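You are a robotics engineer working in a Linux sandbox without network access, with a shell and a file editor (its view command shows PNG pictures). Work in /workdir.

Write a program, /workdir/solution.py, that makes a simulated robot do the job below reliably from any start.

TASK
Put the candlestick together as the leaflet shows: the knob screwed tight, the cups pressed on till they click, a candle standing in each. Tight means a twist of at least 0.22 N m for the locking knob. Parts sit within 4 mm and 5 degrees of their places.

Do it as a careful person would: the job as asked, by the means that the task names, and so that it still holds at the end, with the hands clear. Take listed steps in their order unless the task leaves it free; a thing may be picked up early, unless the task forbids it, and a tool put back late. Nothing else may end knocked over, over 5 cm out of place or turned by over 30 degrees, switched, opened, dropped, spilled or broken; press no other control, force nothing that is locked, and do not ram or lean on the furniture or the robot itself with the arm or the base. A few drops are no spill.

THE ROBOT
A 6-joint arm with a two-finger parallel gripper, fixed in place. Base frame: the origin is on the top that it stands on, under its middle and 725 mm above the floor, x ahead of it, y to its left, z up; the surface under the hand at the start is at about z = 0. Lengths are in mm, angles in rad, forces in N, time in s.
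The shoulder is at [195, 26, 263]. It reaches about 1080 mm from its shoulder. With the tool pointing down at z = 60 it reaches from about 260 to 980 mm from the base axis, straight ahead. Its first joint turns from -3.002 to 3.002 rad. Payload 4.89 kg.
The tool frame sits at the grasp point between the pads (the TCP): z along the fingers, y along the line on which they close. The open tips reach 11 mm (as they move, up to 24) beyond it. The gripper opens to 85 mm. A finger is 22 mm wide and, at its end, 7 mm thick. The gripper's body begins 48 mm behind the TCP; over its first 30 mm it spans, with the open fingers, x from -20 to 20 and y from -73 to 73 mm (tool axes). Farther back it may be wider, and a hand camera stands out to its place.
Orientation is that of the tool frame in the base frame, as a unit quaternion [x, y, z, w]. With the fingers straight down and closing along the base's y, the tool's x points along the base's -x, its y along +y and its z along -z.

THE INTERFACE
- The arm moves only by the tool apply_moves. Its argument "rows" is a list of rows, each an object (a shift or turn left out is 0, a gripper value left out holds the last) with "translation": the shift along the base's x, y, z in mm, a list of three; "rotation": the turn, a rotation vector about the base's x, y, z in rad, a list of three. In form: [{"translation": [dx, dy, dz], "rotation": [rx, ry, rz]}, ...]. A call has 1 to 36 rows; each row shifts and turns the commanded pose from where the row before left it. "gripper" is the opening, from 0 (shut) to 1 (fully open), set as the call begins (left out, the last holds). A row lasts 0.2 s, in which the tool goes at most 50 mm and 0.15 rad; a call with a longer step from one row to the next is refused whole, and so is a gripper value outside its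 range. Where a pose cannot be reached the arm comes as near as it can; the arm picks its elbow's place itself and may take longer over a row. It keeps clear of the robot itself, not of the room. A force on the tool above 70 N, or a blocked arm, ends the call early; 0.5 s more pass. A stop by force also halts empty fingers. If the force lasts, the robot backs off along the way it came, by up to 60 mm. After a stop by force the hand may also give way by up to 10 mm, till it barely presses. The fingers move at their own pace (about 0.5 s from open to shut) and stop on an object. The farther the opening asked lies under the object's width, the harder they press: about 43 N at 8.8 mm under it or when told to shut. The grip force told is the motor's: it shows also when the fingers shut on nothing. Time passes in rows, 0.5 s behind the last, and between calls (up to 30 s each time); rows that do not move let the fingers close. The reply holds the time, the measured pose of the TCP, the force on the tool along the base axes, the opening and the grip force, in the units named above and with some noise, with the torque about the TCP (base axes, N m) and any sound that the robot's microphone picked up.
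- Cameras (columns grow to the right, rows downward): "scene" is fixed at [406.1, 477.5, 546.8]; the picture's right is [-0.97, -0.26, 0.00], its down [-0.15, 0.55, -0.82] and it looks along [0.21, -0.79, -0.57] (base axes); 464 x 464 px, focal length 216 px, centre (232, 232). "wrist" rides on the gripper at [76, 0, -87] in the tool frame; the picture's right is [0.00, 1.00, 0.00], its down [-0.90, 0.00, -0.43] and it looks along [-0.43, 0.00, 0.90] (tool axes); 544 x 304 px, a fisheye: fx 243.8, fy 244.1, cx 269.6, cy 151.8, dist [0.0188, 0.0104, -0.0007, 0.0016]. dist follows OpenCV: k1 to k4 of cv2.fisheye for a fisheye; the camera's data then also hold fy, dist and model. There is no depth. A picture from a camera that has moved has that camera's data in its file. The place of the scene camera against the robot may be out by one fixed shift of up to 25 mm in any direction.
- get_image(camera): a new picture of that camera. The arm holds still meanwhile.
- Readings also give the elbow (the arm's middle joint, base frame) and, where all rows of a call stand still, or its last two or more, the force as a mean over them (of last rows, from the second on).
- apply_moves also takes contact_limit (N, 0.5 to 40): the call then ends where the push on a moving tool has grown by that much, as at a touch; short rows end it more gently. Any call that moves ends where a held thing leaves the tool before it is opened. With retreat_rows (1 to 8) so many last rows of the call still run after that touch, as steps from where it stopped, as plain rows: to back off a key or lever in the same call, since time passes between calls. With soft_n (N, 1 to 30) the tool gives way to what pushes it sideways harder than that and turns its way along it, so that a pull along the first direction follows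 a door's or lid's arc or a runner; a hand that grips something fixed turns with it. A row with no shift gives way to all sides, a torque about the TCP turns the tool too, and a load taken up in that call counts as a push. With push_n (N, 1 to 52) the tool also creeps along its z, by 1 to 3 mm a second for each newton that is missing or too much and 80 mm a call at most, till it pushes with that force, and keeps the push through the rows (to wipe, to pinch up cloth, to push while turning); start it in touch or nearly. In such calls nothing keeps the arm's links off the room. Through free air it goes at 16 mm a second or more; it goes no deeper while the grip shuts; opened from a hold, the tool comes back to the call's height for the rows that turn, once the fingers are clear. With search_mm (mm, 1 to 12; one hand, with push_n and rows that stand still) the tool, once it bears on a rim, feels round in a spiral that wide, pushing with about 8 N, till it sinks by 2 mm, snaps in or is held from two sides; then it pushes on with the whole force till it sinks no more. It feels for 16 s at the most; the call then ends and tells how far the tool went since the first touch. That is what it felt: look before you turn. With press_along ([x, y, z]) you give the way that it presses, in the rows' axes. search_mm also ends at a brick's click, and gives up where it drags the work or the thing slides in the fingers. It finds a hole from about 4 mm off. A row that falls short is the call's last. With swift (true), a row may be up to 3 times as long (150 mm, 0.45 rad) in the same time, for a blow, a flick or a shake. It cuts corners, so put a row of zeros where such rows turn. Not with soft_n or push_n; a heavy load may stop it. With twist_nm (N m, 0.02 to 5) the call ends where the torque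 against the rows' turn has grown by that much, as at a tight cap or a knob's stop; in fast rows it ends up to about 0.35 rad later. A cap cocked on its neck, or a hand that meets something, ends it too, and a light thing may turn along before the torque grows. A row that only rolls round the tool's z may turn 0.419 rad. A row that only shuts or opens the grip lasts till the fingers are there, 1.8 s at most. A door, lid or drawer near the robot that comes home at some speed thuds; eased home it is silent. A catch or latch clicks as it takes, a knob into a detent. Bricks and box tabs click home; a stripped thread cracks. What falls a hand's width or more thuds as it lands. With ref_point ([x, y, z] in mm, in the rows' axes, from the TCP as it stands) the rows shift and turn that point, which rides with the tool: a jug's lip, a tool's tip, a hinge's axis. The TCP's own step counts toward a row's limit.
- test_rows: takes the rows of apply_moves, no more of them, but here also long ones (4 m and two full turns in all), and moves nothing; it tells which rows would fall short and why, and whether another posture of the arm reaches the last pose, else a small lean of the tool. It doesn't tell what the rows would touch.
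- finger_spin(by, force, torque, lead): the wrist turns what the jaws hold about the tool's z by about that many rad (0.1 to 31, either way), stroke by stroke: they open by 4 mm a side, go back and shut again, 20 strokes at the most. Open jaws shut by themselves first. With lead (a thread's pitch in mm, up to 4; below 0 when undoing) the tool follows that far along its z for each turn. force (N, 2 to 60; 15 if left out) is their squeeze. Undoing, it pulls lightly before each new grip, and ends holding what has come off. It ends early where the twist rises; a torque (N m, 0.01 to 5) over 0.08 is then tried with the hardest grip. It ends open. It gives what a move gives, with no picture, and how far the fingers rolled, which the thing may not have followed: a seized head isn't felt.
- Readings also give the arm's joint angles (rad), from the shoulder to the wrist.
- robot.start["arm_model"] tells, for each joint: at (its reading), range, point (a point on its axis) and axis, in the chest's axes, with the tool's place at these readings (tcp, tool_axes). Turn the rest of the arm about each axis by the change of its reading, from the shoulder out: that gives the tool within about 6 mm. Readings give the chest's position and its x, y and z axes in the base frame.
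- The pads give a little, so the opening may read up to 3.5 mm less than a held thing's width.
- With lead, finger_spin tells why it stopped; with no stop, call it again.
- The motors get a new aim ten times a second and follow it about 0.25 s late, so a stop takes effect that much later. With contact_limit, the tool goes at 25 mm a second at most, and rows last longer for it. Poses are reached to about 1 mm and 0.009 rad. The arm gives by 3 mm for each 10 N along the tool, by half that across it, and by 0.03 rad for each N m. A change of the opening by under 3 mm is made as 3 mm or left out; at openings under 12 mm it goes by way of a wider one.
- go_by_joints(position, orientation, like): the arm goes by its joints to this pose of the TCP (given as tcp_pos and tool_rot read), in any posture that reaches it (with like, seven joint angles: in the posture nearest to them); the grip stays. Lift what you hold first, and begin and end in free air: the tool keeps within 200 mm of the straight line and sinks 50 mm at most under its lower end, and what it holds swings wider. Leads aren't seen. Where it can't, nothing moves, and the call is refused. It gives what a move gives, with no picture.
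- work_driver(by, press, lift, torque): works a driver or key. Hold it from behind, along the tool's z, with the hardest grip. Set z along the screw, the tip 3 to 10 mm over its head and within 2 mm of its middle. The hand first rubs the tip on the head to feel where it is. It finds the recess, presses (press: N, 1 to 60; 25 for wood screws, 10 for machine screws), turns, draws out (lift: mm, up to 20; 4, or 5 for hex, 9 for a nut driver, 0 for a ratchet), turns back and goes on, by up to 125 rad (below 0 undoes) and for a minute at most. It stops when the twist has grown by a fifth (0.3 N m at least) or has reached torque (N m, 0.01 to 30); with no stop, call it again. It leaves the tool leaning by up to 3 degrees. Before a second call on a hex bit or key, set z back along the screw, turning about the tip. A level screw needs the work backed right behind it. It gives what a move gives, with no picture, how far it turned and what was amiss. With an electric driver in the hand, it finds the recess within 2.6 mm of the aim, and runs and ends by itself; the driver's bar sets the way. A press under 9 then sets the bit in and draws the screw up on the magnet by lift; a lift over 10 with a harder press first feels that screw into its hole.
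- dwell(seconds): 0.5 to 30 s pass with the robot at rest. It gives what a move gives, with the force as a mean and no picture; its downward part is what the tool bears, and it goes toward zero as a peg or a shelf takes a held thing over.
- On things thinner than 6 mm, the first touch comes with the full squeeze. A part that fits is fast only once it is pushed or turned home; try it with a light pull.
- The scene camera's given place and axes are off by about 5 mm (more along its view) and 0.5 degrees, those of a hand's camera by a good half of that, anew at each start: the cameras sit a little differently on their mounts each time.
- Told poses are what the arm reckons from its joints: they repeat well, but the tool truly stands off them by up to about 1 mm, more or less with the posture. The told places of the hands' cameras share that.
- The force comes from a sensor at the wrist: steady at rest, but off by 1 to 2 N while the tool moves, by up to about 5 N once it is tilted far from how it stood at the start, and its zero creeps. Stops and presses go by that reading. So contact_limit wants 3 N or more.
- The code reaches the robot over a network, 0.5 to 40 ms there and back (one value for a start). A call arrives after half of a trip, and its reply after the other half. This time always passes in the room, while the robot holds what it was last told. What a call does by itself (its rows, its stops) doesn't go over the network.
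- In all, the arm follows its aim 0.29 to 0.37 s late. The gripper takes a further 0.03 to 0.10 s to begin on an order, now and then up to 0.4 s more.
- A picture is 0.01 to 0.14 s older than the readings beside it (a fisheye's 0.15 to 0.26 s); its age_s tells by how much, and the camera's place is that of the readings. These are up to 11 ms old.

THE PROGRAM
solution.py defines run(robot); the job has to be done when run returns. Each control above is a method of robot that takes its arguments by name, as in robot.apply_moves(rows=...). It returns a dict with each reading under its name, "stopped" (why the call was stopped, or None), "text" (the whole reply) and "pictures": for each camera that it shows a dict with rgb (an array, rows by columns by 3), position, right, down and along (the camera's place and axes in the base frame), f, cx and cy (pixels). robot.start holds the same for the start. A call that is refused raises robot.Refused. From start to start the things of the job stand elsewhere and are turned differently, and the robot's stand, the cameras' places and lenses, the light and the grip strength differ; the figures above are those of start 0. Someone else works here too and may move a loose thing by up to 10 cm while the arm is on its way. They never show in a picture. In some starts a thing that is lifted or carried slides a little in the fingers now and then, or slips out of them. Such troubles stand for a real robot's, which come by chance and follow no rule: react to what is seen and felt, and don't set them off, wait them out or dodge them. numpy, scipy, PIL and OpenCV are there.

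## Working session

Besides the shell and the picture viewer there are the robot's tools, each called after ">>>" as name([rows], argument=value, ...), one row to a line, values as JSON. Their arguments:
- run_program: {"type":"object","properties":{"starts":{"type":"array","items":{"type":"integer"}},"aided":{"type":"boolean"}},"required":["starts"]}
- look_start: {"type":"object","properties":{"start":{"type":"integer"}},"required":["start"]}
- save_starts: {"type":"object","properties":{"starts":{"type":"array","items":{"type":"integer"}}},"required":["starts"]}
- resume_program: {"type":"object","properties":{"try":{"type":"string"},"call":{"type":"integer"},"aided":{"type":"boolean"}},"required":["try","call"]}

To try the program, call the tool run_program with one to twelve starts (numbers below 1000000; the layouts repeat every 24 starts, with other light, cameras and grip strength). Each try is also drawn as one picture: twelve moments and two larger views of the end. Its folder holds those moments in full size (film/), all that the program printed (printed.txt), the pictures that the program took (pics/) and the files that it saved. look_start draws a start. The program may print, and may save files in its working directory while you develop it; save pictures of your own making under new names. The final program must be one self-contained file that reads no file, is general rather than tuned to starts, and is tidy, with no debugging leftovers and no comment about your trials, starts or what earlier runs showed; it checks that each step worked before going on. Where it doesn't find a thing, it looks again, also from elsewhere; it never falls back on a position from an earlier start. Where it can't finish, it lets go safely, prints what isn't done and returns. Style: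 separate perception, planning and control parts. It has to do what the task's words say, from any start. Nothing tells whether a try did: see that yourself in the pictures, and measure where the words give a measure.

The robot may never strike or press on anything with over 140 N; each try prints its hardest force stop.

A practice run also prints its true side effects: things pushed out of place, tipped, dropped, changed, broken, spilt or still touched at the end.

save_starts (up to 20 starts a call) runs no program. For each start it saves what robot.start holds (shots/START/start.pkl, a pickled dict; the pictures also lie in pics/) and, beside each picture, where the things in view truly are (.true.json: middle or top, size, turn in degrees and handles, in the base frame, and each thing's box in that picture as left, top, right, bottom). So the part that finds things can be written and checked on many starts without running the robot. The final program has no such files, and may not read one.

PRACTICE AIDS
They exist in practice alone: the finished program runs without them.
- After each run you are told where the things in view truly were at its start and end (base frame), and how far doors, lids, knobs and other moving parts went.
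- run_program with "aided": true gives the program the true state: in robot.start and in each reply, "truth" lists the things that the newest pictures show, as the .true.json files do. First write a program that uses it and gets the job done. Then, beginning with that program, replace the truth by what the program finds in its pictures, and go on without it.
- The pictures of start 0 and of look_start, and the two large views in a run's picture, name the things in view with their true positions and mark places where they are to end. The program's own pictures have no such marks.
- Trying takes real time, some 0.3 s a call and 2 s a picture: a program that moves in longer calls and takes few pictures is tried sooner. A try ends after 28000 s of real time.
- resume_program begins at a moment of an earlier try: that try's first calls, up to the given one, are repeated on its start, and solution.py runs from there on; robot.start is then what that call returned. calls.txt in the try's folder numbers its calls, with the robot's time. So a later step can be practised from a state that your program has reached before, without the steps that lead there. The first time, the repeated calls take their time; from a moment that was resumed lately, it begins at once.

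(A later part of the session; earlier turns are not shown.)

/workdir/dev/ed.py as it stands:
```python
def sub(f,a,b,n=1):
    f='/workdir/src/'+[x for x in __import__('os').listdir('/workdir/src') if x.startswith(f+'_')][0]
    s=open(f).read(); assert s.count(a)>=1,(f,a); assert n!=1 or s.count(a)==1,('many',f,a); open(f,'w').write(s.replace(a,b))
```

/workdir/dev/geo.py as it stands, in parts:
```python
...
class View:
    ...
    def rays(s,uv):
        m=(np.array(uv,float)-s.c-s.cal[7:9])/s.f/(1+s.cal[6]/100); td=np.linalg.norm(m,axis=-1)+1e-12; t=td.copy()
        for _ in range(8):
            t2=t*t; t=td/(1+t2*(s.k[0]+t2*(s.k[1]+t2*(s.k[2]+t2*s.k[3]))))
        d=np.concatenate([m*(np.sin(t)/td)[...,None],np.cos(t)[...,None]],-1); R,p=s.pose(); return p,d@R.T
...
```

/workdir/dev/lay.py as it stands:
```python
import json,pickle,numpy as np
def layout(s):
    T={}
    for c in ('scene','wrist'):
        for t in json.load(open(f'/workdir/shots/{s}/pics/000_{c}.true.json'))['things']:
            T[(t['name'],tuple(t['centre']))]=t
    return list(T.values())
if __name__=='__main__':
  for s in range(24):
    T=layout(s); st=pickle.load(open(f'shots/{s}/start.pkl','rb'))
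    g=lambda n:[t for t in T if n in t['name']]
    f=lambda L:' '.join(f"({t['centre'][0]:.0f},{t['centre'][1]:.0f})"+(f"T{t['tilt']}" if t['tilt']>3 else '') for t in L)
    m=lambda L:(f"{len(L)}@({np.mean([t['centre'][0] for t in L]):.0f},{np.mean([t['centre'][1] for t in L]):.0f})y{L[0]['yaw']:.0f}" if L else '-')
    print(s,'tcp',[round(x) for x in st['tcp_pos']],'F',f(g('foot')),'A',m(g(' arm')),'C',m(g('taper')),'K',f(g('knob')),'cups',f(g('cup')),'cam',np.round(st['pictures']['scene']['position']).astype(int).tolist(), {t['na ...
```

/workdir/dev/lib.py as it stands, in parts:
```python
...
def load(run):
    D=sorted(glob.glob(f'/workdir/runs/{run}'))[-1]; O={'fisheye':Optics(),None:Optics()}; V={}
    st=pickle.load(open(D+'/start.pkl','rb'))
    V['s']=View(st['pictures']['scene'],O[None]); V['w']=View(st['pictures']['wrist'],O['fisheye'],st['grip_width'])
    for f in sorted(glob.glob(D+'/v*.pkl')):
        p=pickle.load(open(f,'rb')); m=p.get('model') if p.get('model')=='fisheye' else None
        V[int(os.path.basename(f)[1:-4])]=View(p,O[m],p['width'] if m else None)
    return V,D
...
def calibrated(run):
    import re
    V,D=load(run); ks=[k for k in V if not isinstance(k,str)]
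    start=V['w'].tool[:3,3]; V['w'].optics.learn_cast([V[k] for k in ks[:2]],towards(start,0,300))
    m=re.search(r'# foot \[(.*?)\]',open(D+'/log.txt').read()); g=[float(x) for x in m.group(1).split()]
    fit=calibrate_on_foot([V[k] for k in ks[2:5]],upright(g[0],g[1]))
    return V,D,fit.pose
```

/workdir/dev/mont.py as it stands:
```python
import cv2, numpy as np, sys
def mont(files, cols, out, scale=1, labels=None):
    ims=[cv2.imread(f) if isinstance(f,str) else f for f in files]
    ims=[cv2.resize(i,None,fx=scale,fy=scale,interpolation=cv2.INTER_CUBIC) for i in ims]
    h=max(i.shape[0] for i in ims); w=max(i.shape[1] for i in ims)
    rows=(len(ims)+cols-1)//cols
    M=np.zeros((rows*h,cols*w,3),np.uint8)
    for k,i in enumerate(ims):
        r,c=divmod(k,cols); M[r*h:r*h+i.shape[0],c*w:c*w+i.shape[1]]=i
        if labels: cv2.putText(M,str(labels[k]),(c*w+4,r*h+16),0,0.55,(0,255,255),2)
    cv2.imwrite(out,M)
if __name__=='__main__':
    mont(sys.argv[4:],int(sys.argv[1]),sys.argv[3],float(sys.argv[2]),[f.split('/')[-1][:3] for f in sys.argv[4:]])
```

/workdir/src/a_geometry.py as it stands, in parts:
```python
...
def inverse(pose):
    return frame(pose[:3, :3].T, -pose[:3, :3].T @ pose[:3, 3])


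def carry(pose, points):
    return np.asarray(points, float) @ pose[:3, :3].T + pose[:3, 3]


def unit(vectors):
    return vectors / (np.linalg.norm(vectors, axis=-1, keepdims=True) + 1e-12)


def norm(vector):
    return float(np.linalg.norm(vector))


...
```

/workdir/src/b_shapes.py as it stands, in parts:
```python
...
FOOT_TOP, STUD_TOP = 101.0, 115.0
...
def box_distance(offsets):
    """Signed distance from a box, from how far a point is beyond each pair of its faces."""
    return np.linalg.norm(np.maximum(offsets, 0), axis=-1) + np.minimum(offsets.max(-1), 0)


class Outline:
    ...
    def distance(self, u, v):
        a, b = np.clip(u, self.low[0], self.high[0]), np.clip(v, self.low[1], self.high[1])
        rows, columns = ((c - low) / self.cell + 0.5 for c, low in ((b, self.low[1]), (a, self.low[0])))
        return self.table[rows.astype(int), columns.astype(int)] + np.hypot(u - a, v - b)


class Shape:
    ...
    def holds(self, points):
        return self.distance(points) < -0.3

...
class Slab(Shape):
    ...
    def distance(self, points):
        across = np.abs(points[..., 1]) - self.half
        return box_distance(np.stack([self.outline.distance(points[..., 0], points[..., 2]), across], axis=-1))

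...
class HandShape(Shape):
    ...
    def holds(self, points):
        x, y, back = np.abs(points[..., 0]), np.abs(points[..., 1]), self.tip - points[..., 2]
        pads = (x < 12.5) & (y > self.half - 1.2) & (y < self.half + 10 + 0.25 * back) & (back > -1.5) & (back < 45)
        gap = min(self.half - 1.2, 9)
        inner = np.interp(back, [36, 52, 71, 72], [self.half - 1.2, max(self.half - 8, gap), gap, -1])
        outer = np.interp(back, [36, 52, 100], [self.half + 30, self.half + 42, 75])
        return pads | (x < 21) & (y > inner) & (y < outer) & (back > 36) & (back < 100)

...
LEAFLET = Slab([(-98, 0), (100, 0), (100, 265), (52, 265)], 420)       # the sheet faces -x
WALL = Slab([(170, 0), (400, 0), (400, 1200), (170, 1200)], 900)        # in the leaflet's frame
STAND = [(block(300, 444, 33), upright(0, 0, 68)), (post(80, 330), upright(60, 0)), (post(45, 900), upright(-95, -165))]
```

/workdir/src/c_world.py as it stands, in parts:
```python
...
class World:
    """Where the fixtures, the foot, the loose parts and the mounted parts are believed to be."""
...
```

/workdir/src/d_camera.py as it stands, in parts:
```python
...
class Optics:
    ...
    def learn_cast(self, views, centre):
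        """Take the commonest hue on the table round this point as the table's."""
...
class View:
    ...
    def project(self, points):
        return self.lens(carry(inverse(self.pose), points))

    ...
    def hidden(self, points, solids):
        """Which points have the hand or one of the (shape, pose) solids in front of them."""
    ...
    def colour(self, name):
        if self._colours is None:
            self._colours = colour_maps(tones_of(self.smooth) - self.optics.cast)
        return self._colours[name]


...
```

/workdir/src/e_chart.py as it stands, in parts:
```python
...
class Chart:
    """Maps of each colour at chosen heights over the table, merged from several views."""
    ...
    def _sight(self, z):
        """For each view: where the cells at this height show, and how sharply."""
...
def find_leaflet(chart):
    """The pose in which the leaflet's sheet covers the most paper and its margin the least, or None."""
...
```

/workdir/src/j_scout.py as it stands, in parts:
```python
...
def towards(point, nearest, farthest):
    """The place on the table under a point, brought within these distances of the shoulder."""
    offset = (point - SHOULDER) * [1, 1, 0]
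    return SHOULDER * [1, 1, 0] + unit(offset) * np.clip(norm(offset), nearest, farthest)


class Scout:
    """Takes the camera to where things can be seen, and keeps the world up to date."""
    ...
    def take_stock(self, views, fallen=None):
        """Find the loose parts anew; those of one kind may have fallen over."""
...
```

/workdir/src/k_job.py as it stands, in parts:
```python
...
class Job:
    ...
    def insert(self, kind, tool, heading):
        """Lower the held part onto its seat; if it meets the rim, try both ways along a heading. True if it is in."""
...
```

```bash
cd /workdir; cat src/k_*.py
```

```text
# ======================================================================================
# Control: the job
# ======================================================================================

THREAD_PITCH = 1.25
TIGHT = 0.3             # N m, with some to spare over the 0.22 asked
MOST_SETBACKS = 9       # for each kind of part


class Job:
    """Mounts the parts one by one, in the leaflet's order."""

    def __init__(self, robot):
        self.world = World()
        self.hand = Hand(robot, self.world)
        self.scout = Scout(self.hand, self.world)
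        self.failed_grips = []

    def run(self):
        self.scout.survey()
        for kind in KINDS:
            self.mount_all(kind)
        self.inspect()

    def mount_all(self, kind):
        hand, setbacks, lost = self.hand, 0, None
        while self.world.free_seats(kind):
            try:
                if not hand.held:
                    if lost or not self.world.loose_parts(kind):
                        missing, lost = lost, None
                        self.scout.search(missing.kind if missing else kind, missing and missing.middle)
                        continue
                    self.fetch(self.world.loose_parts(kind)[0])
                if not (hand.held and hand.held.kind is kind and self.mount()):
                    setbacks += 0.4
                    if hand.held:
                        self.put_down()
            except (Setback, hand.robot.Refused) as setback:
                print(f'{setback}; trying again')
                note('SETBACK', setback)  #DEV
                setbacks += 1
                if isinstance(setback, Lost):
                    lost = setback.part
                self.recover()
            if setbacks > MOST_SETBACKS:
                raise Setback(f'too much went wrong with the {kind.name}s')

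    def recover(self):
        """Come clear of whatever the hand is in."""
        hand = self.hand
        hand.relieve()
        if not hand.held:
            hand.open_to(min(hand.width + 12, 55))
        if hand.pose[2, 3] < 200:
            lift = 25 * bool(hand.held)
            hand.feel(backed(hand.pose, 0, lift), limit=15)
            hand.feel(backed(hand.pose, 50), limit=15)

    def fetch(self, part):
        """Take a loose part in hand; if it is hemmed in, take a neighbour instead or shove it clear."""
        hand, world = self.hand, self.world
        if self.pick(part):
            return
        near = world.neighbours(part, 150)
        shoves = [] if near and plan_picks(world, part, hand.pose, near) else plan_shoves(world, part, hand.pose)
        note('hemmed in', len(near), len(shoves))  #DEV
        if shoves:
            self.shove(part, shoves)
        elif not any(self.pick(other) for other in near):
            world.loose.append(world.loose.pop(world.loose.index(part)))
            part.sure = False
            raise Setback(f'there is no way to grip the {part.kind.name}')

    def shove(self, part, ways):
        hand = self.hand
        above, behind, through, _ = ways[hand.travel(ways, opening=0)]
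        part.sure = False
        if not hand.feel(behind, limit=6):
            hand.feel(through, limit=7)
            shift = (hand.pose[:3, 3] - behind[:3, 3]) * [1, 1, 0]
            part.pose = shifted(part.pose, unit(shift) * max(norm(shift) - RUN_UP, 0))
            note('shoved', shift)  #DEV
            hand.move(shifted(hand.pose, -4 * unit(shift)))
        hand.feel(backed(hand.pose, STANDOFF), limit=15)

    def pick(self, part):
        """Take a loose part in hand; False if there is no way to grip it."""
        hand, world, kind = self.hand, self.world, part.kind
        examined = False
        for _ in range(5):
            if not part.sure:
                examined = True
                if not self.scout.examine(part):
                    raise Lost(part, 'is not where it was')
            picks = [pick for pick in plan_picks(world, part, hand.pose)
                     if sum(alike(pick.tool, tool, 8) for tool in self.failed_grips) < 2]
            if not picks and examined:
                return False
            if not picks:
                part.sure = False
                continue
            pick = picks[hand.travel([pick.way for pick in picks], picks[0].grip.width + SPARE)]
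            fit = fit_resting(kind, part.pose, [hand.look()], world.solids(part))
            moved = carry(fit.pose, kind.shape.middle) - part.middle
            note('pick', kind.name, pick.grip.family, round(pick.cost), fit.quality, moved, part.middle)  #DEV
            if fit.quality < SURE and not (examined and fit.quality > 0.3):
                part.sure = False
                continue
            if fit.quality >= SURE:
                part.pose = fit.pose if kind.shape.period or tilt_of(part.pose) > 0.3 else shifted(part.pose, moved)
            if norm(moved) < 6 or fit.quality < SURE:
                self.grip(part, pick)
                return True
        raise Setback(f'the {kind.name} could not be seen well')

    def grip(self, part, pick):
        hand, tool = self.hand, part.pose @ pick.grip.pose
        self.failed_grips.append(tool)
        part.sure = False
        if abs(hand.width - pick.grip.width - SPARE) > 3:
            hand.open_to(pick.grip.width + SPARE)
        hand.feel(backed(tool, STANDOFF - 15), tool, limit=7)
        note('at grip', hand.pose[:3, 3] - tool[:3, 3])  #DEV
        if norm(hand.pose[:3, 3] - tool[:3, 3]) > 3.5:
            raise Setback(f'the fingers met something on their way to the {part.kind.name}')
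        if not hand.close_on(pick.grip.width):
            raise Setback(f'the grip on the {part.kind.name} is {hand.width:.0f} mm wide')
        self.failed_grips.pop()
        self.world.loose.remove(part)
        held = inverse(pick.grip.pose)
        held[:3, 3] += (tool[:3, 3] - hand.pose[:3, 3]) @ tool[:3, :3] * [1, 0, 1]
        hand.held, hand.held_width = Part(part.kind, held), hand.width
        hand.move(backed(hand.pose, 0, pick.lift), backed(hand.pose, 40, pick.lift), step=16)

    def measure_held(self, view):
        held = self.hand.held
        fit = fit_held(held, view, [])
        note('held', held.kind.name, fit.quality, carry(fit.pose, held.kind.shape.middle) - held.middle, np.degrees(turn_vector(fit.pose[:3, :3] @ held.pose[:3, :3].T)))  #DEV
        if fit.quality > LIKELY:
            held.pose = fit.pose
        view.own_parts.append((held.kind.shape, view.tool @ held.pose))

    def measure_carrier(self, kind, index, view):
        """Measure what a part is to be mounted on; False if the whole candlestick may have moved."""
        world, place = self.world, (kind.carrier, index if kind.carrier else 0)
        shape, pose = world.placed(*place)
        fit = fit_in_place(shape, pose, [view], world.candlestick(place))
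        note('carrier', index, fit.quality, (inverse(pose) @ fit.pose)[:3, 3], np.degrees(turn_vector(pose[:3, :3].T @ fit.pose[:3, :3])))  #DEV
        if fit.quality < LIKELY:
            return False
        if kind.carrier is None:
            world.foot = fit.pose
            return fit.quality > SURE
        former = world.seat(kind, index)
        world.mounted[place] = inverse(world.foot) @ fit.pose
        return fit.quality > SURE and alike(former, world.seat(kind, index), 4)

    def mount(self):
        """Mount the held part; False if that cannot be done in this grip."""
        hand, world, kind = self.hand, self.world, self.hand.held.kind
        foot_checked, tries = False, 0
        for _ in range(7):
            placings = plan_mounts(world, kind, hand.held.pose, hand.held_width, hand.pose)
            if not placings or tries == 3:
                break
            placing = placings[hand.travel([placing.way for placing in placings])]
            view, planned = hand.look(), hand.held.pose
            self.measure_held(view)
            if not self.measure_carrier(kind, placing.index, view) and not foot_checked:
                foot_checked = True
                self.scout.find_foot_again()
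                continue
            tool = aligned(placing.tool, hand.held.pose, world.seat(kind, placing.index), not kind.shape.period)
            if norm(tool[:3, 3] - placing.tool[:3, 3]) > 5 or angle_between(planned[:3, 2], hand.held.pose[:3, 2]) > deg(4):
                continue
            seat = world.seat(kind, placing.index)
            if self.insert(kind, tool, bearing(tool[:3, 0]) + deg(60) * tries) and self.fasten(kind, seat):
                self.release(kind, placing.index, seat)
                return True
            tries += 1
            hand.relieve()
            hand.move(backed(hand.pose, 0, tool[2, 3] + kind.hover - hand.pose[2, 3]), step=16)
        return False

    def insert(self, kind, tool, heading):
        """Lower the held part onto its seat; if it meets the rim, try both ways along a heading. True if it is in."""
        hand = self.hand

        def height():
            return hand.pose[2, 3] - tool[2, 3]

        hand.clicked = False
        for aim in (shifted(tool, aside * level(heading)) for aside in (0, 2.2, -2.2)):
            hand.move(backed(aim, 0, kind.entry + 5), step=16, settle=1)
            touched = hand.feel(backed(aim, 0, -8), limit=5, step=4)
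            note('insert', kind.name, height(), hand.pose[:2, 3] - tool[:2, 3], hand.load)  #DEV
            before = np.inf
            while kind.slack - 1.5 < height() < before - 1.5:
                before = height()
                hand.feel(backed(hand.pose, 0, -8 - before), limit=max(15 - hand.load[2], 5), step=2)
                note('pushed', height(), hand.pose[:2, 3] - tool[:2, 3], hand.load)  #DEV
                hand.relieve()
            if height() < kind.slack:
                return bool(touched) and height() > -7 and norm(hand.pose[:2, 3] - tool[:2, 3]) < 5
            hand.move(backed(hand.pose, 0, kind.entry + 5 - height()))
        return False

    def fasten(self, kind, seat):
        """Make the inserted part fast; False if it is still loose in the fingers."""
        return self.screw(seat) if kind is KNOBS else self.press() if kind is CUPS else True

    def release(self, kind, index, seat):
        """Let go of a mounted part; one that only its weight holds is then looked at."""
        hand, world = self.hand, self.world
        world.mounted[kind, index] = inverse(world.foot) @ seat
        hand.open_to(hand.held_width + SPARE)
        hand.move(backed(hand.pose, STANDOFF), step=25, settle=2)
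        if kind in (ARMS, CANDLES) and not self.scout.confirm(kind, index, [hand.look()]):
            raise Setback(f'the {kind.name} does not sit right')

    def press(self):
        """Press the cup down, harder each time, until it clicks; if it does not, try it with a light pull."""
        hand = self.hand
        for force in (25, 31, 37):
            hand.feel(backed(hand.pose, 0, -GIVE[2] * force - 6), limit=force, step=1.5)
            hand.relieve()
            if hand.clicked:
                return True
        holds = hand.feel(backed(hand.pose, 0, 7), limit=6, step=1.5)
        hand.relieve()
        return bool(holds)

    def screw(self, seat):
        """Screw the knob on and tighten it; if it binds above its seat, take it off again."""
        hand, knob, width = self.hand, self.hand.held, self.hand.held_width
        self.run_down()
        for _ in range(8):
            stopped = hand.call('finger_spin', by=12, force=20, torque=TIGHT, lead=THREAD_PITCH)
            height = (hand.pose @ knob.pose)[2, 3] - seat[2, 3]
            note('knob', height)  #DEV
            if stopped and 'torque asked' in stopped:
                if abs(height) < 4.5:
                    return True
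                break
        for _ in range(3):
            if abs(hand.width - width) > 3:
                hand.call('finger_spin', by=-31, force=30, torque=2 * TIGHT, lead=-THREAD_PITCH)
        if abs(hand.width - width) > 3:
            self.world.loose.insert(0, Part(KNOBS, seat, sure=False))
            raise Setback('the knob did not go tight')
        hand.held = knob
        return False

    def run_down(self):
        """Turn the inserted knob in long strokes until it resists; ends with open fingers round it."""
        hand, lead = self.hand, THREAD_PITCH / (2 * np.pi)
        centre, height = (hand.pose @ hand.held.pose)[:3, 3], hand.pose[2, 3] - 2.4 * lead
        poses = [shifted(turned(hand.pose, -angle * UP, centre), -(lead * angle + min(angle, 1.0)) * UP)
                 for angle in np.arange(0, 2.5, 0.14)]
        resisted = hand.run(rows_through(poses), twist_nm=0.12)
        for stroke in range(10):
            hand.open_to(hand.held_width + 12)
            if resisted:
                return
            tool = frame(pointing_down(facing(centre) + 2.65), (*centre[:2], height - 5.3 * lead * stroke))
            back = Posture(hand.pose).roll + 2.65
            hand.run(rows_through([turned(hand.pose, share * back * UP) for share in (0, 0.5, 1)], angle=0.41))
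            hand.move(tool)
            resisted = not hand.close_on(hand.held_width) or hand.run(
                [{'translation': [0, 0, -0.41 * lead], 'rotation': [0, 0, -0.41]}] * 13, twist_nm=0.1)
        hand.open_to(hand.held_width + 12)

    def put_down(self):
        """Set the held part on the table, upright if possible, to grip it anew."""
        hand, world, kind = self.hand, self.world, self.hand.held.kind
        places = free_places(world)
        for attempt in range(3):
            planned = hand.held.pose
            placings = plan_put_downs(world, kind, planned, hand.held_width, hand.pose, places, np.inf)
            if not placings:
                raise Setback(f'there is no place to put the {kind.name} down')
            placing = placings[hand.travel([placing.way for placing in placings])]
            self.measure_held(hand.look())
            if angle_between(planned[:3, 2], hand.held.pose[:3, 2]) < deg(5):
                break
        target = placing.tool @ planned
        tool = aligned(placing.tool, hand.held.pose, target, not kind.shape.period)
        hand.move(backed(tool, 0, 14), step=20, settle=1)
        hand.feel(backed(tool, 0, -12), limit=4, step=2)
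        note('put down', kind.name, np.degrees(tilt_of(target)), hand.pose[:3, 3] - tool[:3, 3])  #DEV
        hand.open_to(hand.held_width + SPARE)
        world.loose.insert(0, Part(kind, levelled(kind.shape, target), sure=tilt_of(target) < 0.1))
        hand.move(backed(hand.pose, STANDOFF), step=20)

    def inspect(self):
        """Look at the finished candlestick, and put back any candle that does not stand in its cup."""
        world = self.world
        views = self.scout.views_round(world.foot[:3, 3] + 130 * UP, 330, floor=225)
        for index in range(len(CANDLES.seats)):
            self.scout.confirm(CANDLES, index, views)
        self.mount_all(CANDLES)

    def finish(self):
        """Let go of anything that is still held, and take the hand up and clear."""
        hand = self.hand
        if hand.held:
            self.put_down()
        hand.travel([[within_reach(shifted(hand.pose, max(0.0, 330 - hand.pose[2, 3]) * UP))]])

    def left_to_do(self):
        return [f'{len(self.world.free_seats(kind))} {kind.name}(s)' for kind in KINDS if self.world.free_seats(kind)]


def run(robot):
    robot = spy(robot)  #DEV
    job = Job(robot)
    for step in (job.run, job.finish):
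        try:
            step()
        except (Setback, robot.Refused) as setback:
            print(f'Stopped: {setback}.')
    left = job.left_to_do()
    print(f'Not mounted: {", ".join(left)}.' if left else 'The candlestick is put together.')
```

```bash
cd /workdir; cat runs/020_start141/log.txt | cut -c1-700; cat runs/020_start141/printed.txt; ls runs/020_start141; python3 -c "
import pickle
s=pickle.load(open('runs/020_start141/start.pkl','rb'))
print({k:v for k,v in s.items() if k not in('pictures','text','arm_model')})"
```

```text
[1] t=1.8 apply_moves 13 {'gripper': 0.16470588235294117} p=[-22.8, -634.5, 319.3] R=[0.279, 0.96, 0.026, -0.013] q=[-1.901, 0.382] F=[-0.4, 0.3, 0.6] M=[-0.05, -0.08, 0.01] w=13.6 g=0.1 stopped=None out of reach, approached as far as the arm can: row 5 (row 5: the arm would meet the robot's body; short by 13.0 mm and 0.052 rad)
[2] test every row is in reach
[3] t=3.3 apply_moves 4 {} p=[36.3, -642.5, 329.1] R=[0.278, 0.96, 0.026, -0.013] q=[-1.808, 0.386] F=[-0.6, -0.3, 0.4] M=[0.03, -0.08, 0.0] w=13.6 g=0.0 stopped=None mean force: [-0.02, -0.24, 0.55]
Stopped: a move fell short (None).
Not mounted: 4 arm(s), 1 knob(s), 4 cup(s), 4 candle(s).
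calls.txt
film
film.png
log.txt
pics
printed.txt
solution.py
start.pkl
{'stopped': None, 'time': 0.0, 'tcp_pos': [-93.6, -770.1, 263.5], 'tool_rot': [0.0, 1.0, 0.0, 0.0], 'force': [0.0, 0.0, 0.0], 'torque': [0.0, 0.0, 0.0], 'grip_width': 85.2, 'grip_force': 0.1, 'joint angles': [-1.939, 0.745, 0.0, 1.005, 1.751, 1.571, -1.939], 'elbow': [-36.9, -271.0, 576.0], 'chest position': [0.0, -0.1, 263.1], 'chest axes': [[1.0, -0.0002, 0.0], [0.0002, 1.0, 0.0], [0.0, 0.0, 1.0]]}
```

```bash
cd /workdir; cat dev/nt.sh dev/seg.sh; dev/nt.sh 020_start142 170 | tail -60; cut -c1-300 runs/020_start142/printed.txt | tail -30
```

```text
#!/bin/bash
# notes of a run, with the number of the call before each
D=/workdir/runs/$1
awk '/^\[/{n=$1} /^   #/{sub(/^   # /,""); print n, $0}' $D/log.txt | cut -c1-${2:-170}
#!/bin/bash
# seg.sh run from to [width]
D=/workdir/runs/$1
grep -v "\] test\|\] picture" $D/log.txt | awk -F'[][]' -v a=$2 -v b=$3 '/^\[/{n=$2} n>=a&&n<=b' | sed "s/apply_moves//; s/stopped=None//; s/; the commanded pose[^|]*//g; s/| hardest.*//; s/mean force.*\]//; s/the force on the tool changed by as much as was asked/TOUCH/g; s/'//g; s/\(gripper: 0\...\)[0-9]*/\1/; s/| stopped.*//" | sed "s/ R=\[[^]]*\]//" | cut -c1-${4:-210}
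[22] spot cup ((0.59 (438.00 -357.00 18.00) True) (0.57 (300.00 -120.00 17.00) True) (0.50 (118.00 -261.00 17.00) True) (0.33 (372.00 -158.00 18.00) True))
[25] pick arm (45 20 0 0 10.00) 14 0.79 [-0.1 -0.3 -0.4] [747.5 -365.2 40.4]
[26] at grip [0.6 -0.1 0.1]
[31] held arm 0.93 [0.7 0.4 -0.3] [-0.0 0.2 -0.1]
[31] carrier 2 0.91 [0.2 -0.0 0.0] [-0.0 0.0 -0.0]
[33] insert arm 0.06 [0.4 0.1] [-0.3 -0.4 0.9]
[36] confirm arm 2 0.80 [0.2 0.3 0.4] 0.58
[39] pick arm (45 20 0 0 10.00) 15 0.78 [0.3 0.3 -0.8] [789.4 -367.9 40.7]
[40] at grip [-0.7 -0.2 0.1]
[45] held arm 0.93 [-1.1 0.3 3.5] [-0.0 4.7 -0.1]
[45] carrier 3 0.91 [-0.1 0.1 0.0] [0.0 0.0 -0.1]
[48] held arm 0.93 [-0.1 0.0 0.1] [-0.1 -0.0 -0.0]
[48] carrier 3 0.89 [0.2 0.1 -0.0] [0.0 0.0 0.3]
[50] insert arm -0.14 [-0.1 -0.3] [0.2 -0.1 1.2]
[53] confirm arm 3 0.72 [-4.2 -1.1 2.2] 2.62
[56] pick arm (45 20 0 0 10.00) 20 0.85 [0.1 0.3 -0.4] [831.6 -370.1 40.7]
[57] at grip [0.3 0.5 0.6]
[62] held arm 0.86 [-0.2 0.3 0.5] [0.1 0.2 -0.0]
[62] carrier 0 0.85 [-0.6 -0.1 0.0] [-0.0 0.0 -0.2]
[64] insert arm 18.74 [-0.1 0.1] [-0.1 0.8 -0.6]
[65] pushed -0.36 [-0.2 0.1] [-1.5 0.7 1.1]
[68] confirm arm 0 0.80 [-3.4 -0.7 2.2] 2.58
[71] pick arm (45 20 0 180 10.00) 31 0.91 [0.2 0.4 -1.0] [873.2 -372.4 40.9]
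[72] at grip [0.0 -0.1 0.2]
[77] held arm 0.84 [-0.4 0.3 -0.8] [0.1 -0.1 0.0]
[77] carrier 1 0.90 [0.4 -0.5 -0.0] [-0.0 0.0 0.2]
[79] insert arm 1.04 [0.6 -0.2] [0.6 0.2 0.1]
[82] confirm arm 1 0.91 [-1.8 1.1 0.9] 1.43
[85] pick knob (0 11 0 None 32.30) 1 0.85 [0.5 0.3 -0.1] [577.3 -364.4 19.3]
[86] at grip [0.3 0.1 0.2]
[91] held knob 0.73 [0.9 0.2 -0.8] [0.0 0.2 0.0]
[91] carrier 0 0.91 [-0.2 0.6 -0.0] [-0.0 0.0 -0.1]
[93] insert knob 8.62 [-0.1 0.5] [0.1 -0.1 1.0]
[131] knob 1.72
[136] pick cup (0 10 0 None 26.90) 0 0.76 [0.3 0.7 0.1] [372.2 -158.4 17.5]
[137] at grip [-0.2 -0.4 0.4]
[142] held cup 0.89 [-1.6 0.0 -0.2] [-0.1 -2.2 -0.0]
[142] carrier 3 0.82 [-0.3 -0.6 -0.8] [-0.4 -0.2 0.0]
[144] insert cup 0.63 [0.8 0.2] [0.5 0.4 2.1]
[153] pick cup (0 10 0 None 26.90) 1 0.81 [0.7 -0.2 -0.0] [438.5 -357.5 17.6]
[154] at grip [-0.1 0.1 0.3]
[159] held cup 0.88 [-1.1 0.1 4.4] [0.0 -2.4 0.0]
[159] carrier 2 0.80 [-0.2 0.9 -0.1] [0.3 -0.2 0.0]
[161] insert cup 1.83 [0.1 -0.6] [0.1 -0.2 2.7]
[170] pick cup (0 10 -10 None 26.90) 11 0.00 [-4.4 -1.7 0.2] [299.6 -120.1 17.4]
[179] examined cup 0.71 [357.8 -117.2 16.2] 1.22
[182] pick cup (0 10 0 None 26.90) 1 0.70 [-0.6 0.3 -0.1] [357.8 -117.2 17.6]
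[183] at grip [0.7 -0.0 -1.0]
[188] held cup 0.86 [-0.4 0.2 -0.2] [0.0 -0.2 0.0]
[188] carrier 0 0.79 [0.4 -0.6 -1.4] [-0.1 -0.5 -0.0]
[190] insert cup 0.92 [-0.3 0.7] [0.9 0.4 2.9]
[199] pick cup (0 10 -20 None 26.90) 17 0.72 [1.1 -0.0 0.2] [117.8 -261.4 17.3]
[200] at grip [0.7 0.5 0.1]
[202] SETBACK the cup slipped out of the fingers
[217] spot candle ((0.74 (310.00 -392.00 54.00) True) (0.57 (358.00 -405.00 54.00) True) (0.56 (110.00 -280.00 54.00) False) (0.56 (262.00 -378.00 54.00) True) (0.53 (213
[217] spot cup ((0.49 (111.00 -281.00 18.00) False) (0.38 (203.00 -362.00 18.00) False))
[226] examined cup 0.66 [113.5 -280.6 17.5] 47.36
[235] examined cup 0.72 [113.9 -280.3 17.1] 50.08
[235] hemmed in 1 0
[244] examined candle 0.94 [213.8 -364.8 54.1] 0.29
       [  0.  ,  -0.  ,   1.  , -19.97],
       [  0.  ,  -1.  ,   0.  ,  68.75],
       [  0.  ,   0.  ,   0.  ,   1.  ]]), width=21.5, cost=30, family=(70, 2)), Grip(pose=array([[-1.  , -0.  , -0.  , 70.  ],
       [ 0.  , -0.  , -1.  , 19.97],
       [ 0.  , -1.  , -0.  , 68.75],
       [ 0.  ,  0.  ,  0.  ,  1.  ]]), width=21.5, cost=30, family=(70, 3))], rests=(np.float64(1.5707963267948966), np.float64(-1.5707963267948966)), holder=<<run_path>.Slab object at 0x7fb595b520d0>, raised=12.0, carrier=None, seats=[array([[1., 0., 0., 0.],
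       [0., 1., 0., 0.],
       [0., 0., 1., 0.],
       [0., 0., 0., 1.]]), array([[ 0., -1.,  0.,  0.],
       [ 1.,  0.,  0.,  0.],
       [ 0.,  0.,  1.,  0.],
       [ 0.,  0.,  0.,  1.]]), array([[-1., -0.,  0.,  0.],
       [ 0., -1.,  0.,  0.],
       [ 0.,  0.,  1.,  0.],
       [ 0.,  0.,  0.,  1.]]), array([[-0.,  1.,  0.,  0.],
       [-1., -0.,  0.,  0.],
       [ 0.,  0.,  1.,  0.],
       [ 0.,  0.,  0.,  1.]])], entry=44, slack=4.5, hover=66, most_lean=np.float64(0.5585053606381855)), seats=[array([[  1. ,   0. ,   0. , 109.7],
       [  0. ,   1. ,   0. ,   0. ],
       [  0. ,   0. ,   1. , 102.5],
       [  0. ,   0. ,   0. ,   1. ]]), array([[  1. ,   0. ,   0. , 109.7],
       [  0. ,   1. ,   0. ,   0. ],
       [  0. ,   0. ,   1. , 102.5],
       [  0. ,   0. ,   0. ,   1. ]]), array([[  1. ,   0. ,   0. , 109.7],
       [  0. ,   1. ,   0. ,   0. ],
       [  0. ,   0. ,   1. , 102.5],
       [  0. ,   0. ,   0. ,   1. ]]), array([[  1. ,   0. ,   0. , 109.7],
       [  0. ,   1. ,   0. ,   0. ],
       [  0. ,   0. ,   1. , 102.5],
       [  0. ,   0. ,   0. ,   1. ]])], entry=15, slack=4.5, hover=52, most_lean=np.float64(0.4014257279586958)), 1)
```

```bash
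cd /workdir; cut -c1-260 runs/020_start135/log.txt | tail -14; cut -c1-300 runs/020_start135/printed.txt | tail; ls runs/020_start135 runs/020_start125; cut -c1-300 runs/020_start125/printed.txt; free -m
```

```text
   # foot [555.0 -355.0 0.0] 0.92 [553.8 -349.7 -0.3] [-1.4 -1.1 1.2]
[14] test every row is in reach
[15] t=27.1 apply_moves 20 {'gripper': 0.16470588235294117} p=[205.8, -282.2, 309.8] R=[0.652, 0.744, 0.1, -0.111] q=[-1.515, -0.269] F=[0.5, -1.1, -1.1] M=[0.22, 0.1, 0.02] w=14.4 g=0.1 stopped=None mean force: [0.38, -0.5, -0.7]
[16] picture wrist
[17] test every row is in reach
[18] t=29.8 apply_moves 10 {'gripper': 0.16470588235294117} p=[528.8, -260.0, 310.7] R=[0.654, 0.742, 0.098, -0.112] q=[-0.838, 0.22] F=[0.3, -0.2, -0.8] M=[0.05, 0.08, 0.03] w=14.4 g=0.1 stopped=None mean force: [1.28, -0.34, -0.52]
[19] picture wrist
[20] test every row is in reach
[21] t=31.7 apply_moves 6 {'gripper': 0.16470588235294117} p=[671.8, -210.9, 310.9] R=[0.651, 0.745, 0.098, -0.111] q=[-0.623, 0.457] F=[0.6, -0.3, -0.9] M=[0.07, 0.13, 0.04] w=14.4 g=0.1 stopped=None mean force: [1.39, -0.15, -0.6]
[22] picture wrist
   # spot arm ((0.47 (732.00 -282.00 39.00) True) (0.40 (772.00 -296.00 39.00) True) (0.37 (811.00 -311.00 39.00) True) (0.34 (851.00 -326.00 39.00) True) (0.15 (782.00 -257.00 40.00) False) (0.15 (816.00 -282.00 40.00) False))
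   # spot candle ((0.50 (109.00 -346.00 54.00) True) (0.43 (260.00 -352.00 54.00) True) (0.43 (160.00 -348.00 54.00) True) (0.37 (209.00 -351.00 54.00) True) (0.15 (383.00 -352.00 54.00) False) (0.11 (95.00 -452.00 54.00) False))
   # spot knob ((0.80 (535.00 -182.00 19.00) True))
   # spot cup ((0.59 (382.00 -352.00 17.00) True) (0.58 (419.00 -194.00 17.00) True) (0.42 (95.00 -452.00 17.00) True) (0.25 (252.00 -189.00 17.00) True))
runs/020_start125:
log.txt
pics
printed.txt
solution.py
start.pkl
v002.pkl
v004.pkl
v007.pkl
v010.pkl
v013.pkl
v016.pkl
v019.pkl
v022.pkl

runs/020_start135:
calls.txt
film
film.png
log.txt
pics
printed.txt
solution.py
start.pkl
v002.pkl
v004.pkl
v007.pkl
v010.pkl
v013.pkl
v016.pkl
v019.pkl
v022.pkl
               total        used        free      shared  buff/cache   available
Mem:            3984         373        3367          13         468        3610
Swap:              0           0           0
```

```bash
cd /workdir; for s in 123 125 127 132 136 135; do echo "== $s"; ls runs/020_start$s | tr '\n' ' '; echo; tail -n 2 runs/020_start$s/log.txt | cut -c1-150; cat runs/020_start$s/printed.txt | cut -c1-200 | tail -3; ls -la --time-style=full-iso runs/020_start$s/log.txt runs/020_start$s/start.pkl | cut -c30-; done; dmesg 2>/dev/null | tail -5; cat /sys/fs/cgroup/memory.events 2>/dev/null; cat /sys/fs/cgroup/memory.peak /sys/fs/cgroup/memory.max 2>/dev/null
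```

```text
== 123
log.txt pics printed.txt solution.py start.pkl v002.pkl v004.pkl v007.pkl v010.pkl v013.pkl v016.pkl v019.pkl v022.pkl 
[22] picture wrist
   # spot arm ((0.39 (346.00 -207.00 40.00) True) (0.37 (342.00 -81.00 39.00) True) (0.37 (344.00 -165.00 40.00) True) (0.35 (343.00 -123.00 39.00) Tr
539 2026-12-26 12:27:25.587939304 +0000 runs/020_start123/log.txt
786 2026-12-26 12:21:47.315928845 +0000 runs/020_start123/start.pkl
== 125
log.txt pics printed.txt solution.py start.pkl v002.pkl v004.pkl v007.pkl v010.pkl v013.pkl v016.pkl v019.pkl v022.pkl 
   # spot arm ((0.48 (287.00 -256.00 39.00) True) (0.40 (291.00 -214.00 39.00) True) (0.35 (296.00 -173.00 40.00) True) (0.35 (300.00 -131.00 40.00) T
   # spot candle ((0.51 (378.00 -632.00 54.00) True) (0.50 (379.00 -582.00 54.00) True) (0.40 (376.00 -682.00 54.00) True) (0.38 (375.00 -732.00 54.00
762 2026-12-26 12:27:34.543939581 +0000 runs/020_start125/log.txt
785 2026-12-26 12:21:02.680021299 +0000 runs/020_start125/start.pkl
== 127
log.txt pics printed.txt solution.py start.pkl v002.pkl v004.pkl v007.pkl v010.pkl v013.pkl v016.pkl v019.pkl v022.pkl 
   # spot arm ((0.49 (327.00 -211.00 40.00) True) (0.45 (339.00 -170.00 40.00) True) (0.39 (350.00 -130.00 40.00) True) (0.38 (361.00 -89.00 39.00) Tr
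   # spot candle ((0.48 (402.00 -549.00 54.00) True) (0.38 (404.00 -699.00 54.00) True) (0.38 (404.00 -649.00 54.00) True) (0.37 (403.00 -600.00 54.00
773 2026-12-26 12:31:54.571947621 +0000 runs/020_start127/log.txt
787 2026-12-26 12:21:34.835104696 +0000 runs/020_start127/start.pkl
== 132
log.txt pics printed.txt solution.py start.pkl v002.pkl v004.pkl v007.pkl v010.pkl v013.pkl v016.pkl v019.pkl v022.pkl 
[21] t=32.9 apply_moves 6 {'gripper': 0.16470588235294117} p=[222.2, -675.8, 310.8] R=[0.984, 0.1, 0.15, -0.013] q=[-1.634, 0.492] F=[0.3, -0.4, 1.8] 
[22] picture wrist
312 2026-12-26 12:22:36.727822389 +0000 runs/020_start132/log.txt
793 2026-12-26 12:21:40.967928649 +0000 runs/020_start132/start.pkl
== 136
log.txt pics printed.txt solution.py start.pkl v002.pkl v004.pkl v007.pkl v010.pkl v013.pkl v016.pkl v019.pkl v022.pkl 
[21] t=31.1 apply_moves 6 {'gripper': 0.16470588235294117} p=[346.1, -163.0, 311.2] R=[0.269, 0.951, 0.042, -0.145] q=[-0.866, -0.225] F=[1.5, 0.4, -0
[22] picture wrist
302 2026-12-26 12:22:47.748345613 +0000 runs/020_start136/log.txt
788 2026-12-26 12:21:47.003872042 +0000 runs/020_start136/start.pkl
== 135
calls.txt film film.png log.txt pics printed.txt solution.py start.pkl v002.pkl v004.pkl v007.pkl v010.pkl v013.pkl v016.pkl v019.pkl v022.pkl 
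   # spot knob ((0.80 (535.00 -182.00 19.00) True))
   # spot cup ((0.59 (382.00 -352.00 17.00) True) (0.58 (419.00 -194.00 17.00) True) (0.42 (95.00 -452.00 17.00) True) (0.25 (252.00 -189.00 17.00) Tr
976 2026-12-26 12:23:12.063931465 +0000 runs/020_start135/log.txt
785 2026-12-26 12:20:18.079472576 +0000 runs/020_start135/start.pkl
```

```bash
cd /workdir; cat dev/lib.py; cat dev/t12.py; ls dev
```

```text
import sys,pickle,time,glob,json,os
for _f in sorted(glob.glob('/workdir/src/[a-z]_*.py')): exec(compile(open(_f).read(),_f,'exec'))
def note(*a): pass
sys.path.insert(0,'/workdir/dev')
from mont import mont
from lay import layout
np.set_printoptions(precision=2,suppress=True,linewidth=200)
def load(run):
    D=sorted(glob.glob(f'/workdir/runs/{run}'))[-1]; O={'fisheye':Optics(),None:Optics()}; V={}
    st=pickle.load(open(D+'/start.pkl','rb'))
    V['s']=View(st['pictures']['scene'],O[None]); V['w']=View(st['pictures']['wrist'],O['fisheye'],st['grip_width'])
    for f in sorted(glob.glob(D+'/v*.pkl')):
        p=pickle.load(open(f,'rb')); m=p.get('model') if p.get('model')=='fisheye' else None
        V[int(os.path.basename(f)[1:-4])]=View(p,O[m],p['width'] if m else None)
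    return V,D
def draw(v,items,others=(),h=60,size=440,c=None):
    c=v.project(carry(items[0][1],items[0][0].middle)) if c is None else c
    x0,y0=int(c[0])-h,int(c[1])-h; sc=size/(2*h)
    im=cv2.warpAffine(v.rgb[...,::-1].copy(),np.array([[sc,0,-x0*sc],[0,sc,-y0*sc]]),(size,size),flags=cv2.INTER_CUBIC)
    for shape,pose in items:
        e=Edges(v,shape,pose,others)
        for u,o in zip((e.pixels-[x0,y0])*sc,e.outline): cv2.circle(im,(int(u[0]*16),int(u[1]*16)),18,(0,255,0) if o else (255,0,255),-1,cv2.LINE_AA,4)
    return im[::-1,::-1].copy()
def d6(a,b):
    d=inverse(a)@b; return np.r_[d[:3,3],np.degrees(turn_vector(d[:3,:3]))]
def calibrated(run):
    import re
    V,D=load(run); ks=[k for k in V if not isinstance(k,str)]
    start=V['w'].tool[:3,3]; V['w'].optics.learn_cast([V[k] for k in ks[:2]],towards(start,0,300))
    m=re.search(r'# foot \[(.*?)\]',open(D+'/log.txt').read()); g=[float(x) for x in m.group(1).split()]
    fit=calibrate_on_foot([V[k] for k in ks[2:5]],upright(g[0],g[1]))
    return V,D,fit.pose
from lib import *
KN={'candlestick arm':ARMS,'taper candle':CANDLES,'locking knob':KNOBS,'candle cup':CUPS}
class FakeChart:
    X,Y=Chart.X,Chart.Y
    def layer(s,*a): return np.ones(s.X.shape,np.float32)
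def world_of(s):
    T=layout(s); w=World(); w.chart=FakeChart()
    R=glob.glob(f'/workdir/runs/01[12]_start{s}')
    if R: T=pickle.load(open(R[0]+'/truth.pkl','rb'))
    for t in T:
        n=t['name']; c=t['centre']; y=deg(t['yaw'])
        if n in KN:
            k=KN[n]
            if t['tilt']<3: w.loose.append(Part(k,resting(k.shape,c,y*bool(k.shape.period),0,t['foot_top_z'][0])))
            else: w.loose.append(Part(k,pickle.load(open(f'/tmp/any_{os.path.basename(R[0])}_{t["tilt"]}.pkl','rb'))))
        elif 'foot' in n: w.foot=upright(*c[:2],0,y)
        elif n=='leaflet': L=upright(*c[:2],0,y+np.pi/2); w.fixtures.update({LEAFLET:L,WALL:L})
        elif n=='arm holder': w.holders[ARM_RACK]=upright(*c[:2],0,y+np.pi/2)
        elif n=='cup holder': w.holders[CUP_RACK]=upright(*c[:2],0,y)
        elif n=='candle holder': w.holders[CANDLE_RACK]=upright(*c[:2],0,y)
    w.widen_airspace(np.array([np.array(t['centre'][:2])+200*level(a)[:2] for t in T for a in np.arange(0,6.2,.5)]))
    return w
if __name__=='__main__':
  for s in map(int,sys.argv[1:]):
    w=world_of(s); here=frame(pointing_down(0),(450,-200,300)); out=[]; RR=[]; t0=time.time()
    for k in KINDS:
        out.append(k.name+':')
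        for p in sorted([p for p in w.loose if p.kind is k],key=lambda p:norm(p.middle-w.foot[:3,3])):
            P=plan_picks(w,p,here)
            if not P: out.append(f'NONE{p.middle.round()}T{np.degrees(tilt_of(p.pose)):.0f}'); continue
            n=next((n for n,b in enumerate(P[:40]) if (r:=plan_route(here,backed(b.tool,STANDOFF),hand_balls(round(b.grip.width+SPARE)),w.solids()))),-1)
            b=P[n]; w.loose.remove(p); M=plan_mounts(w,k,inverse(b.grip.pose),b.grip.width,b.tool)
            if r: RR.append(Posture(np.array(r)).rearing.max())
            o=f'{b.cost:.0f}'+(f'{b.grip.family[1:3]}' if b.grip.family[2] else '')+('R' if b.grip.family[3]==180 else '')+(f'#{n}' if n else '')
            if tilt_of(p.pose)>.1: o+=f'T{np.degrees(tilt_of(p.pose)):.0f}lean{180-np.degrees(tilt_of(b.tool)):.0f}'
            if not M:
                M=plan_put_downs(w,k,inverse(b.grip.pose),b.grip.width,b.tool,free_places(w),tilt_of(p.pose)); o+=f'->down{np.degrees(tilt_of(M[0].tool@inverse(b.grip.pose))):.0f}'
            balls=np.vstack([hand_balls(round(b.grip.width)),part_balls(k.shape,inverse(b.grip.pose))])
            n=next((n for n,m in enumerate(M[:40]) if (r:=plan_route(backed(b.tool,40,b.lift),backed(m.tool,0,k.hover),balls,w.solids()))),-1)
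            if r: RR.append(Posture(np.array(r)).rearing.max())
            o+=f'@{n}' if n else ''; M=M[n:]
            out.append(o); here=backed(M[0].tool,STANDOFF)
            i=M[0].index if M[0].index is not None else w.free_seats(k)[0]
            w.mounted[k,i]=inverse(w.foot)@w.seat(k,i)
        for i in w.free_seats(k): w.mounted[k,i]=inverse(w.foot)@w.seat(k,i)
    print(s,' '.join(out),f'{time.time()-t0:.0f}s rear',np.sort(RR)[-3:].round())
cal9.pkl
crop.py
drop.py
ed.py
foot.py
geo.py
harness.py
ins.sh
lay.py
lg.sh
lib.py
lib0.py
m2.py
m3.py
m_foot.py
mk.sh
mont.py
nt.sh
o2.py
o3.py
ortho.py
par.sh
seg.sh
t1.py
t10.py
t11.py
t12.py
t13.py
t14.py
t15.py
t16.py
t17.py
t2.py
t3.py
t4.py
t5.py
t6.py
t7.py
t8.py
t9.py
vw.py
x1.py
x2.py
x3.py
x4.py
xh.py
```

```bash
cd /workdir/dev; python3 - <<'E' 2>&1 | head -60
import sys; sys.argv=['x','020_start135']
from lib import *
import cProfile,pstats
V,D,foot=calibrated(sys.argv[1])
ks=[k for k in V if not isinstance(k,str)]
w=World(); w.foot=foot
first=[V['s'],V['w']]; views=[V[k] for k in ks[:2]]
start=V['w'].tool[:3,3]
first[0].optics.learn_cast(first[:1], towards(start, 0, 300))
L=find_leaflet(Chart(first+views,STAND))
w.fixtures.update({LEAFLET:L,WALL:L})
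S=Scout(None,w)
pr=cProfile.Profile(); pr.enable()
S.take_stock([V[k] for k in ks[:8]])
pr.disable()
pstats.Stats(pr).sort_stats('cumtime').print_stats(32)
E
```

```text
         3710394 function calls (3689274 primitive calls) in 30.440 seconds

   Ordered by: cumulative time
   List reduced from 324 to 32 due to restriction <32>

   ncalls  tottime  percall  cumtime  percall filename:lineno(function)
        1    0.000    0.000   30.487   30.487 /workdir/src/j_scout.py:111(take_stock)
        4    0.001    0.000   28.330    7.082 /workdir/src/f_recognise.py:101(spot_parts)
10746/644    0.004    0.000   25.556    0.040 {built-in method builtins.max}
       45    0.000    0.000   25.555    0.568 /workdir/src/f_recognise.py:112(<genexpr>)
       26    0.001    0.000   25.555    0.983 /workdir/src/f_recognise.py:66(fit_resting)
       51    0.000    0.000   25.552    0.501 /workdir/src/d_camera.py:243(best_fit)
      102    0.094    0.001   25.550    0.250 /workdir/src/d_camera.py:209(fit_shape)
      918    0.105    0.000   23.323    0.025 /workdir/src/d_camera.py:154(__init__)
     1070    5.069    0.005   21.696    0.020 /workdir/src/d_camera.py:109(hidden)
     7338    0.068    0.000   13.288    0.002 /workdir/src/b_shapes.py:67(holds)
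22166/11148    0.011    0.000   12.836    0.001 {built-in method builtins.sorted}
      102    0.001    0.000   12.826    0.126 /workdir/src/d_camera.py:245(<genexpr>)
      102    0.001    0.000   12.725    0.125 /workdir/src/d_camera.py:247(<genexpr>)
     4162    0.204    0.000   11.377    0.003 /workdir/src/b_shapes.py:89(distance)
     5233    0.416    0.000    7.901    0.002 /workdir/src/b_shapes.py:33(box_distance)
   111449    7.835    0.000    7.835    0.000 {method 'reduce' of 'numpy.ufunc' objects}
    10588    0.013    0.000    5.097    0.000 {method 'max' of 'numpy.ndarray' objects}
        8    0.054    0.007    4.297    0.537 /workdir/src/e_chart.py:62(spot)
     9709    2.872    0.000    4.291    0.000 /workdir/src/b_shapes.py:53(distance)
      184    0.044    0.000    4.187    0.023 /workdir/src/e_chart.py:46(_match)
    35301    2.980    0.000    2.992    0.000 /workdir/src/a_geometry.py:58(carry)
      447    2.599    0.006    2.599    0.006 {filter2D}
        4    0.000    0.000    1.667    0.417 /workdir/src/f_recognise.py:123(spot_near)
      806    0.010    0.000    1.595    0.002 /workdir/src/b_shapes.py:158(distance)
     5547    0.379    0.000    1.572    0.000 /workdir/src/b_shapes.py:122(distance)
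      448    0.022    0.000    1.299    0.003 /workdir/src/e_chart.py:32(layer)
      918    0.019    0.000    1.197    0.001 /workdir/src/b_shapes.py:125(edges)
     4896    0.005    0.000    1.170    0.000 /workdir/src/d_camera.py:228(<genexpr>)
     3672    0.134    0.000    1.165    0.000 /workdir/src/d_camera.py:190(linearise)
    17818    0.826    0.000    1.132    0.000 /workdir/src/d_camera.py:88(lens)
```

```bash
cd /workdir; cat dev/ed.py; cp -r src bak/src_d; python3 - <<'E'
import sys; sys.path.insert(0,'dev')
from ed import sub
sub('b','''def box_distance(offsets):
    """Signed distance from a box, from how far a point is beyond each pair of its faces."""
    return np.linalg.norm(np.maximum(offsets, 0), axis=-1) + np.minimum(offsets.max(-1), 0)
''','''def box_distance(*offsets):
    """Signed distance from a box, from how far a point is beyond each pair of its faces."""
    return np.sqrt(sum(np.maximum(offset, 0) ** 2 for offset in offsets)) + np.minimum(np.max(offsets, axis=0), 0)
''')
sub('b','''        across = np.abs(points[..., 1]) - self.half
        return box_distance(np.stack([self.outline.distance(points[..., 0], points[..., 2]), across], axis=-1))
''','''        return box_distance(self.outline.distance(points[..., 0], points[..., 2]), np.abs(points[..., 1]) - self.half)
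''')
sub('b','''box_distance(np.stack([x - self.OUTER, y - self.OUTER, np.maximum(self.FLOOR - z, z - FOOT_TOP)], -1))''','''box_distance(x - self.OUTER, y - self.OUTER, np.maximum(self.FLOOR - z, z - FOOT_TOP))''')
sub('d','''        rays = unit(self.eye - points)
        for shape, pose in self.own_parts + list(solids):
            offset = carry(pose, shape.middle) - points
            nearest = (offset * rays).sum(1)
            near = np.flatnonzero((np.linalg.norm(offset - nearest[:, None] * rays, axis=1) < shape.reach) & ~hidden)
            steps = nearest[near, None] + np.arange(-shape.reach, shape.reach, 1.2)
            between = (steps > 0.8) & (steps < np.linalg.norm(self.eye - points[near], axis=1)[:, None] - 20)
            probes = carry(inverse(pose), points[near, None] + steps[..., None] * rays[near, None])
            hidden[near] = (shape.holds(probes) & between).any(1)
        return hidden
''','''        rays, ranges = unit(self.eye - points), np.linalg.norm(self.eye - points, axis=1)
        for shape, pose in self.own_parts + list(solids):
            offset = carry(pose, shape.middle) - points
            nearest = (offset * rays).sum(1)
            near = np.flatnonzero((np.linalg.norm(offset - nearest[:, None] * rays, axis=1) < shape.reach) & ~hidden)
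            steps = nearest[near, None] + np.arange(-shape.reach, shape.reach, max(1.2, shape.reach ** 2 / 12000))
            ray, step = np.nonzero((steps > 0.8) & (steps < ranges[near, None] - 20))
            if len(ray):
                probes = points[near[ray]] + steps[ray, step, None] * rays[near[ray]]
                hidden[near[ray[shape.holds(carry(inverse(pose), probes))]]] = True
        return hidden
''')
sub('e','''        self._sights = {}
''','')
sub('e','''    def _sight(self, z):
        """For each view: where the cells at this height show, and how sharply."""
        if z not in self._sights:
            points = np.dstack([self.X, self.Y, np.full_like(self.X, z)])
            self._sights[z] = [(view.project(points).astype(np.float32),
                                np.minimum(500 / np.linalg.norm(points - view.eye, axis=2), 1.3).astype(np.float32) ** 3)
                               for view in self.views]
        return self._sights[z]

    def layer(self, colour, z):
        if (colour, z) not in self._layers:
            total, weight = 0.0, 0.05
            for view, mask, (pixels, sharpness) in zip(self.views, self.masks, self._sight(z)):
                seen = cv2.remap(mask, pixels, None, cv2.INTER_NEAREST) * sharpness
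                total, weight = total + seen * cv2.remap(view.colour(colour), pixels, None, cv2.INTER_LINEAR), weight + seen
''','''    def layer(self, colour, z):
        """How much the cells at this height have the colour; near views count most."""
        if (colour, z) not in self._layers:
            points = np.dstack([self.X, self.Y, np.full_like(self.X, z)])
            total, weight = 0.0, 0.05
            for view, mask in zip(self.views, self.masks):
                pixels = view.project(points).astype(np.float32)
                sharpness = np.minimum(500 / np.linalg.norm(points - view.eye, axis=2), 1.3).astype(np.float32) ** 3
                seen = cv2.remap(mask, pixels, None, cv2.INTER_NEAREST) * sharpness
                total += seen * cv2.remap(view.colour(colour), pixels, None, cv2.INTER_LINEAR)
                weight += seen
''')
E
grep -n "box_distance" src/*.py; cd dev; sed -i 's/, len(w.chart._sights),len/, len/' t18.py; python3 t18.py 020_start135
```

```text
def sub(f,a,b,n=1):
    f='/workdir/src/'+[x for x in __import__('os').listdir('/workdir/src') if x.startswith(f+'_')][0]
    s=open(f).read(); assert s.count(a)>=1,(f,a); assert n!=1 or s.count(a)==1,('many',f,a); open(f,'w').write(s.replace(a,b))
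src/b_shapes.py:33:def box_distance(*offsets):
src/b_shapes.py:90:        return box_distance(self.outline.distance(points[..., 0], points[..., 2]), np.abs(points[..., 1]) - self.half)
src/b_shapes.py:181:        box = box_distance(x - self.OUTER, y - self.OUTER, np.maximum(self.FLOOR - z, z - FOOT_TOP))
start (12, 12)
import (112, 112)
cal (166, 166)
cast (173, 173)
leaflet (211, 238) 0.4192390441894531
stock (239, 239) 10.034871816635132 11
arm [ 732. -282.   39.] True
arm [ 772. -296.   39.] True
arm [ 811. -311.   39.] True
arm [ 851. -326.   39.] True
candle [ 260. -352.   54.] True
candle [ 209. -351.   54.] True
candle [ 160. -348.   54.] True
candle [ 109. -346.   54.] True
knob [ 535. -182.   19.] True
cup [ 382. -352.   17.] True
cup [ 419. -194.   17.] True
cup [ 252. -189.   17.] True
cup [  95. -452.   17.] True
picks (239, 239) 3.5637271404266357
picks (239, 239) 1.4162192344665527
anyhow (240, 240) 6.728944301605225
stock (250, 250) 15.724241971969604 11
```

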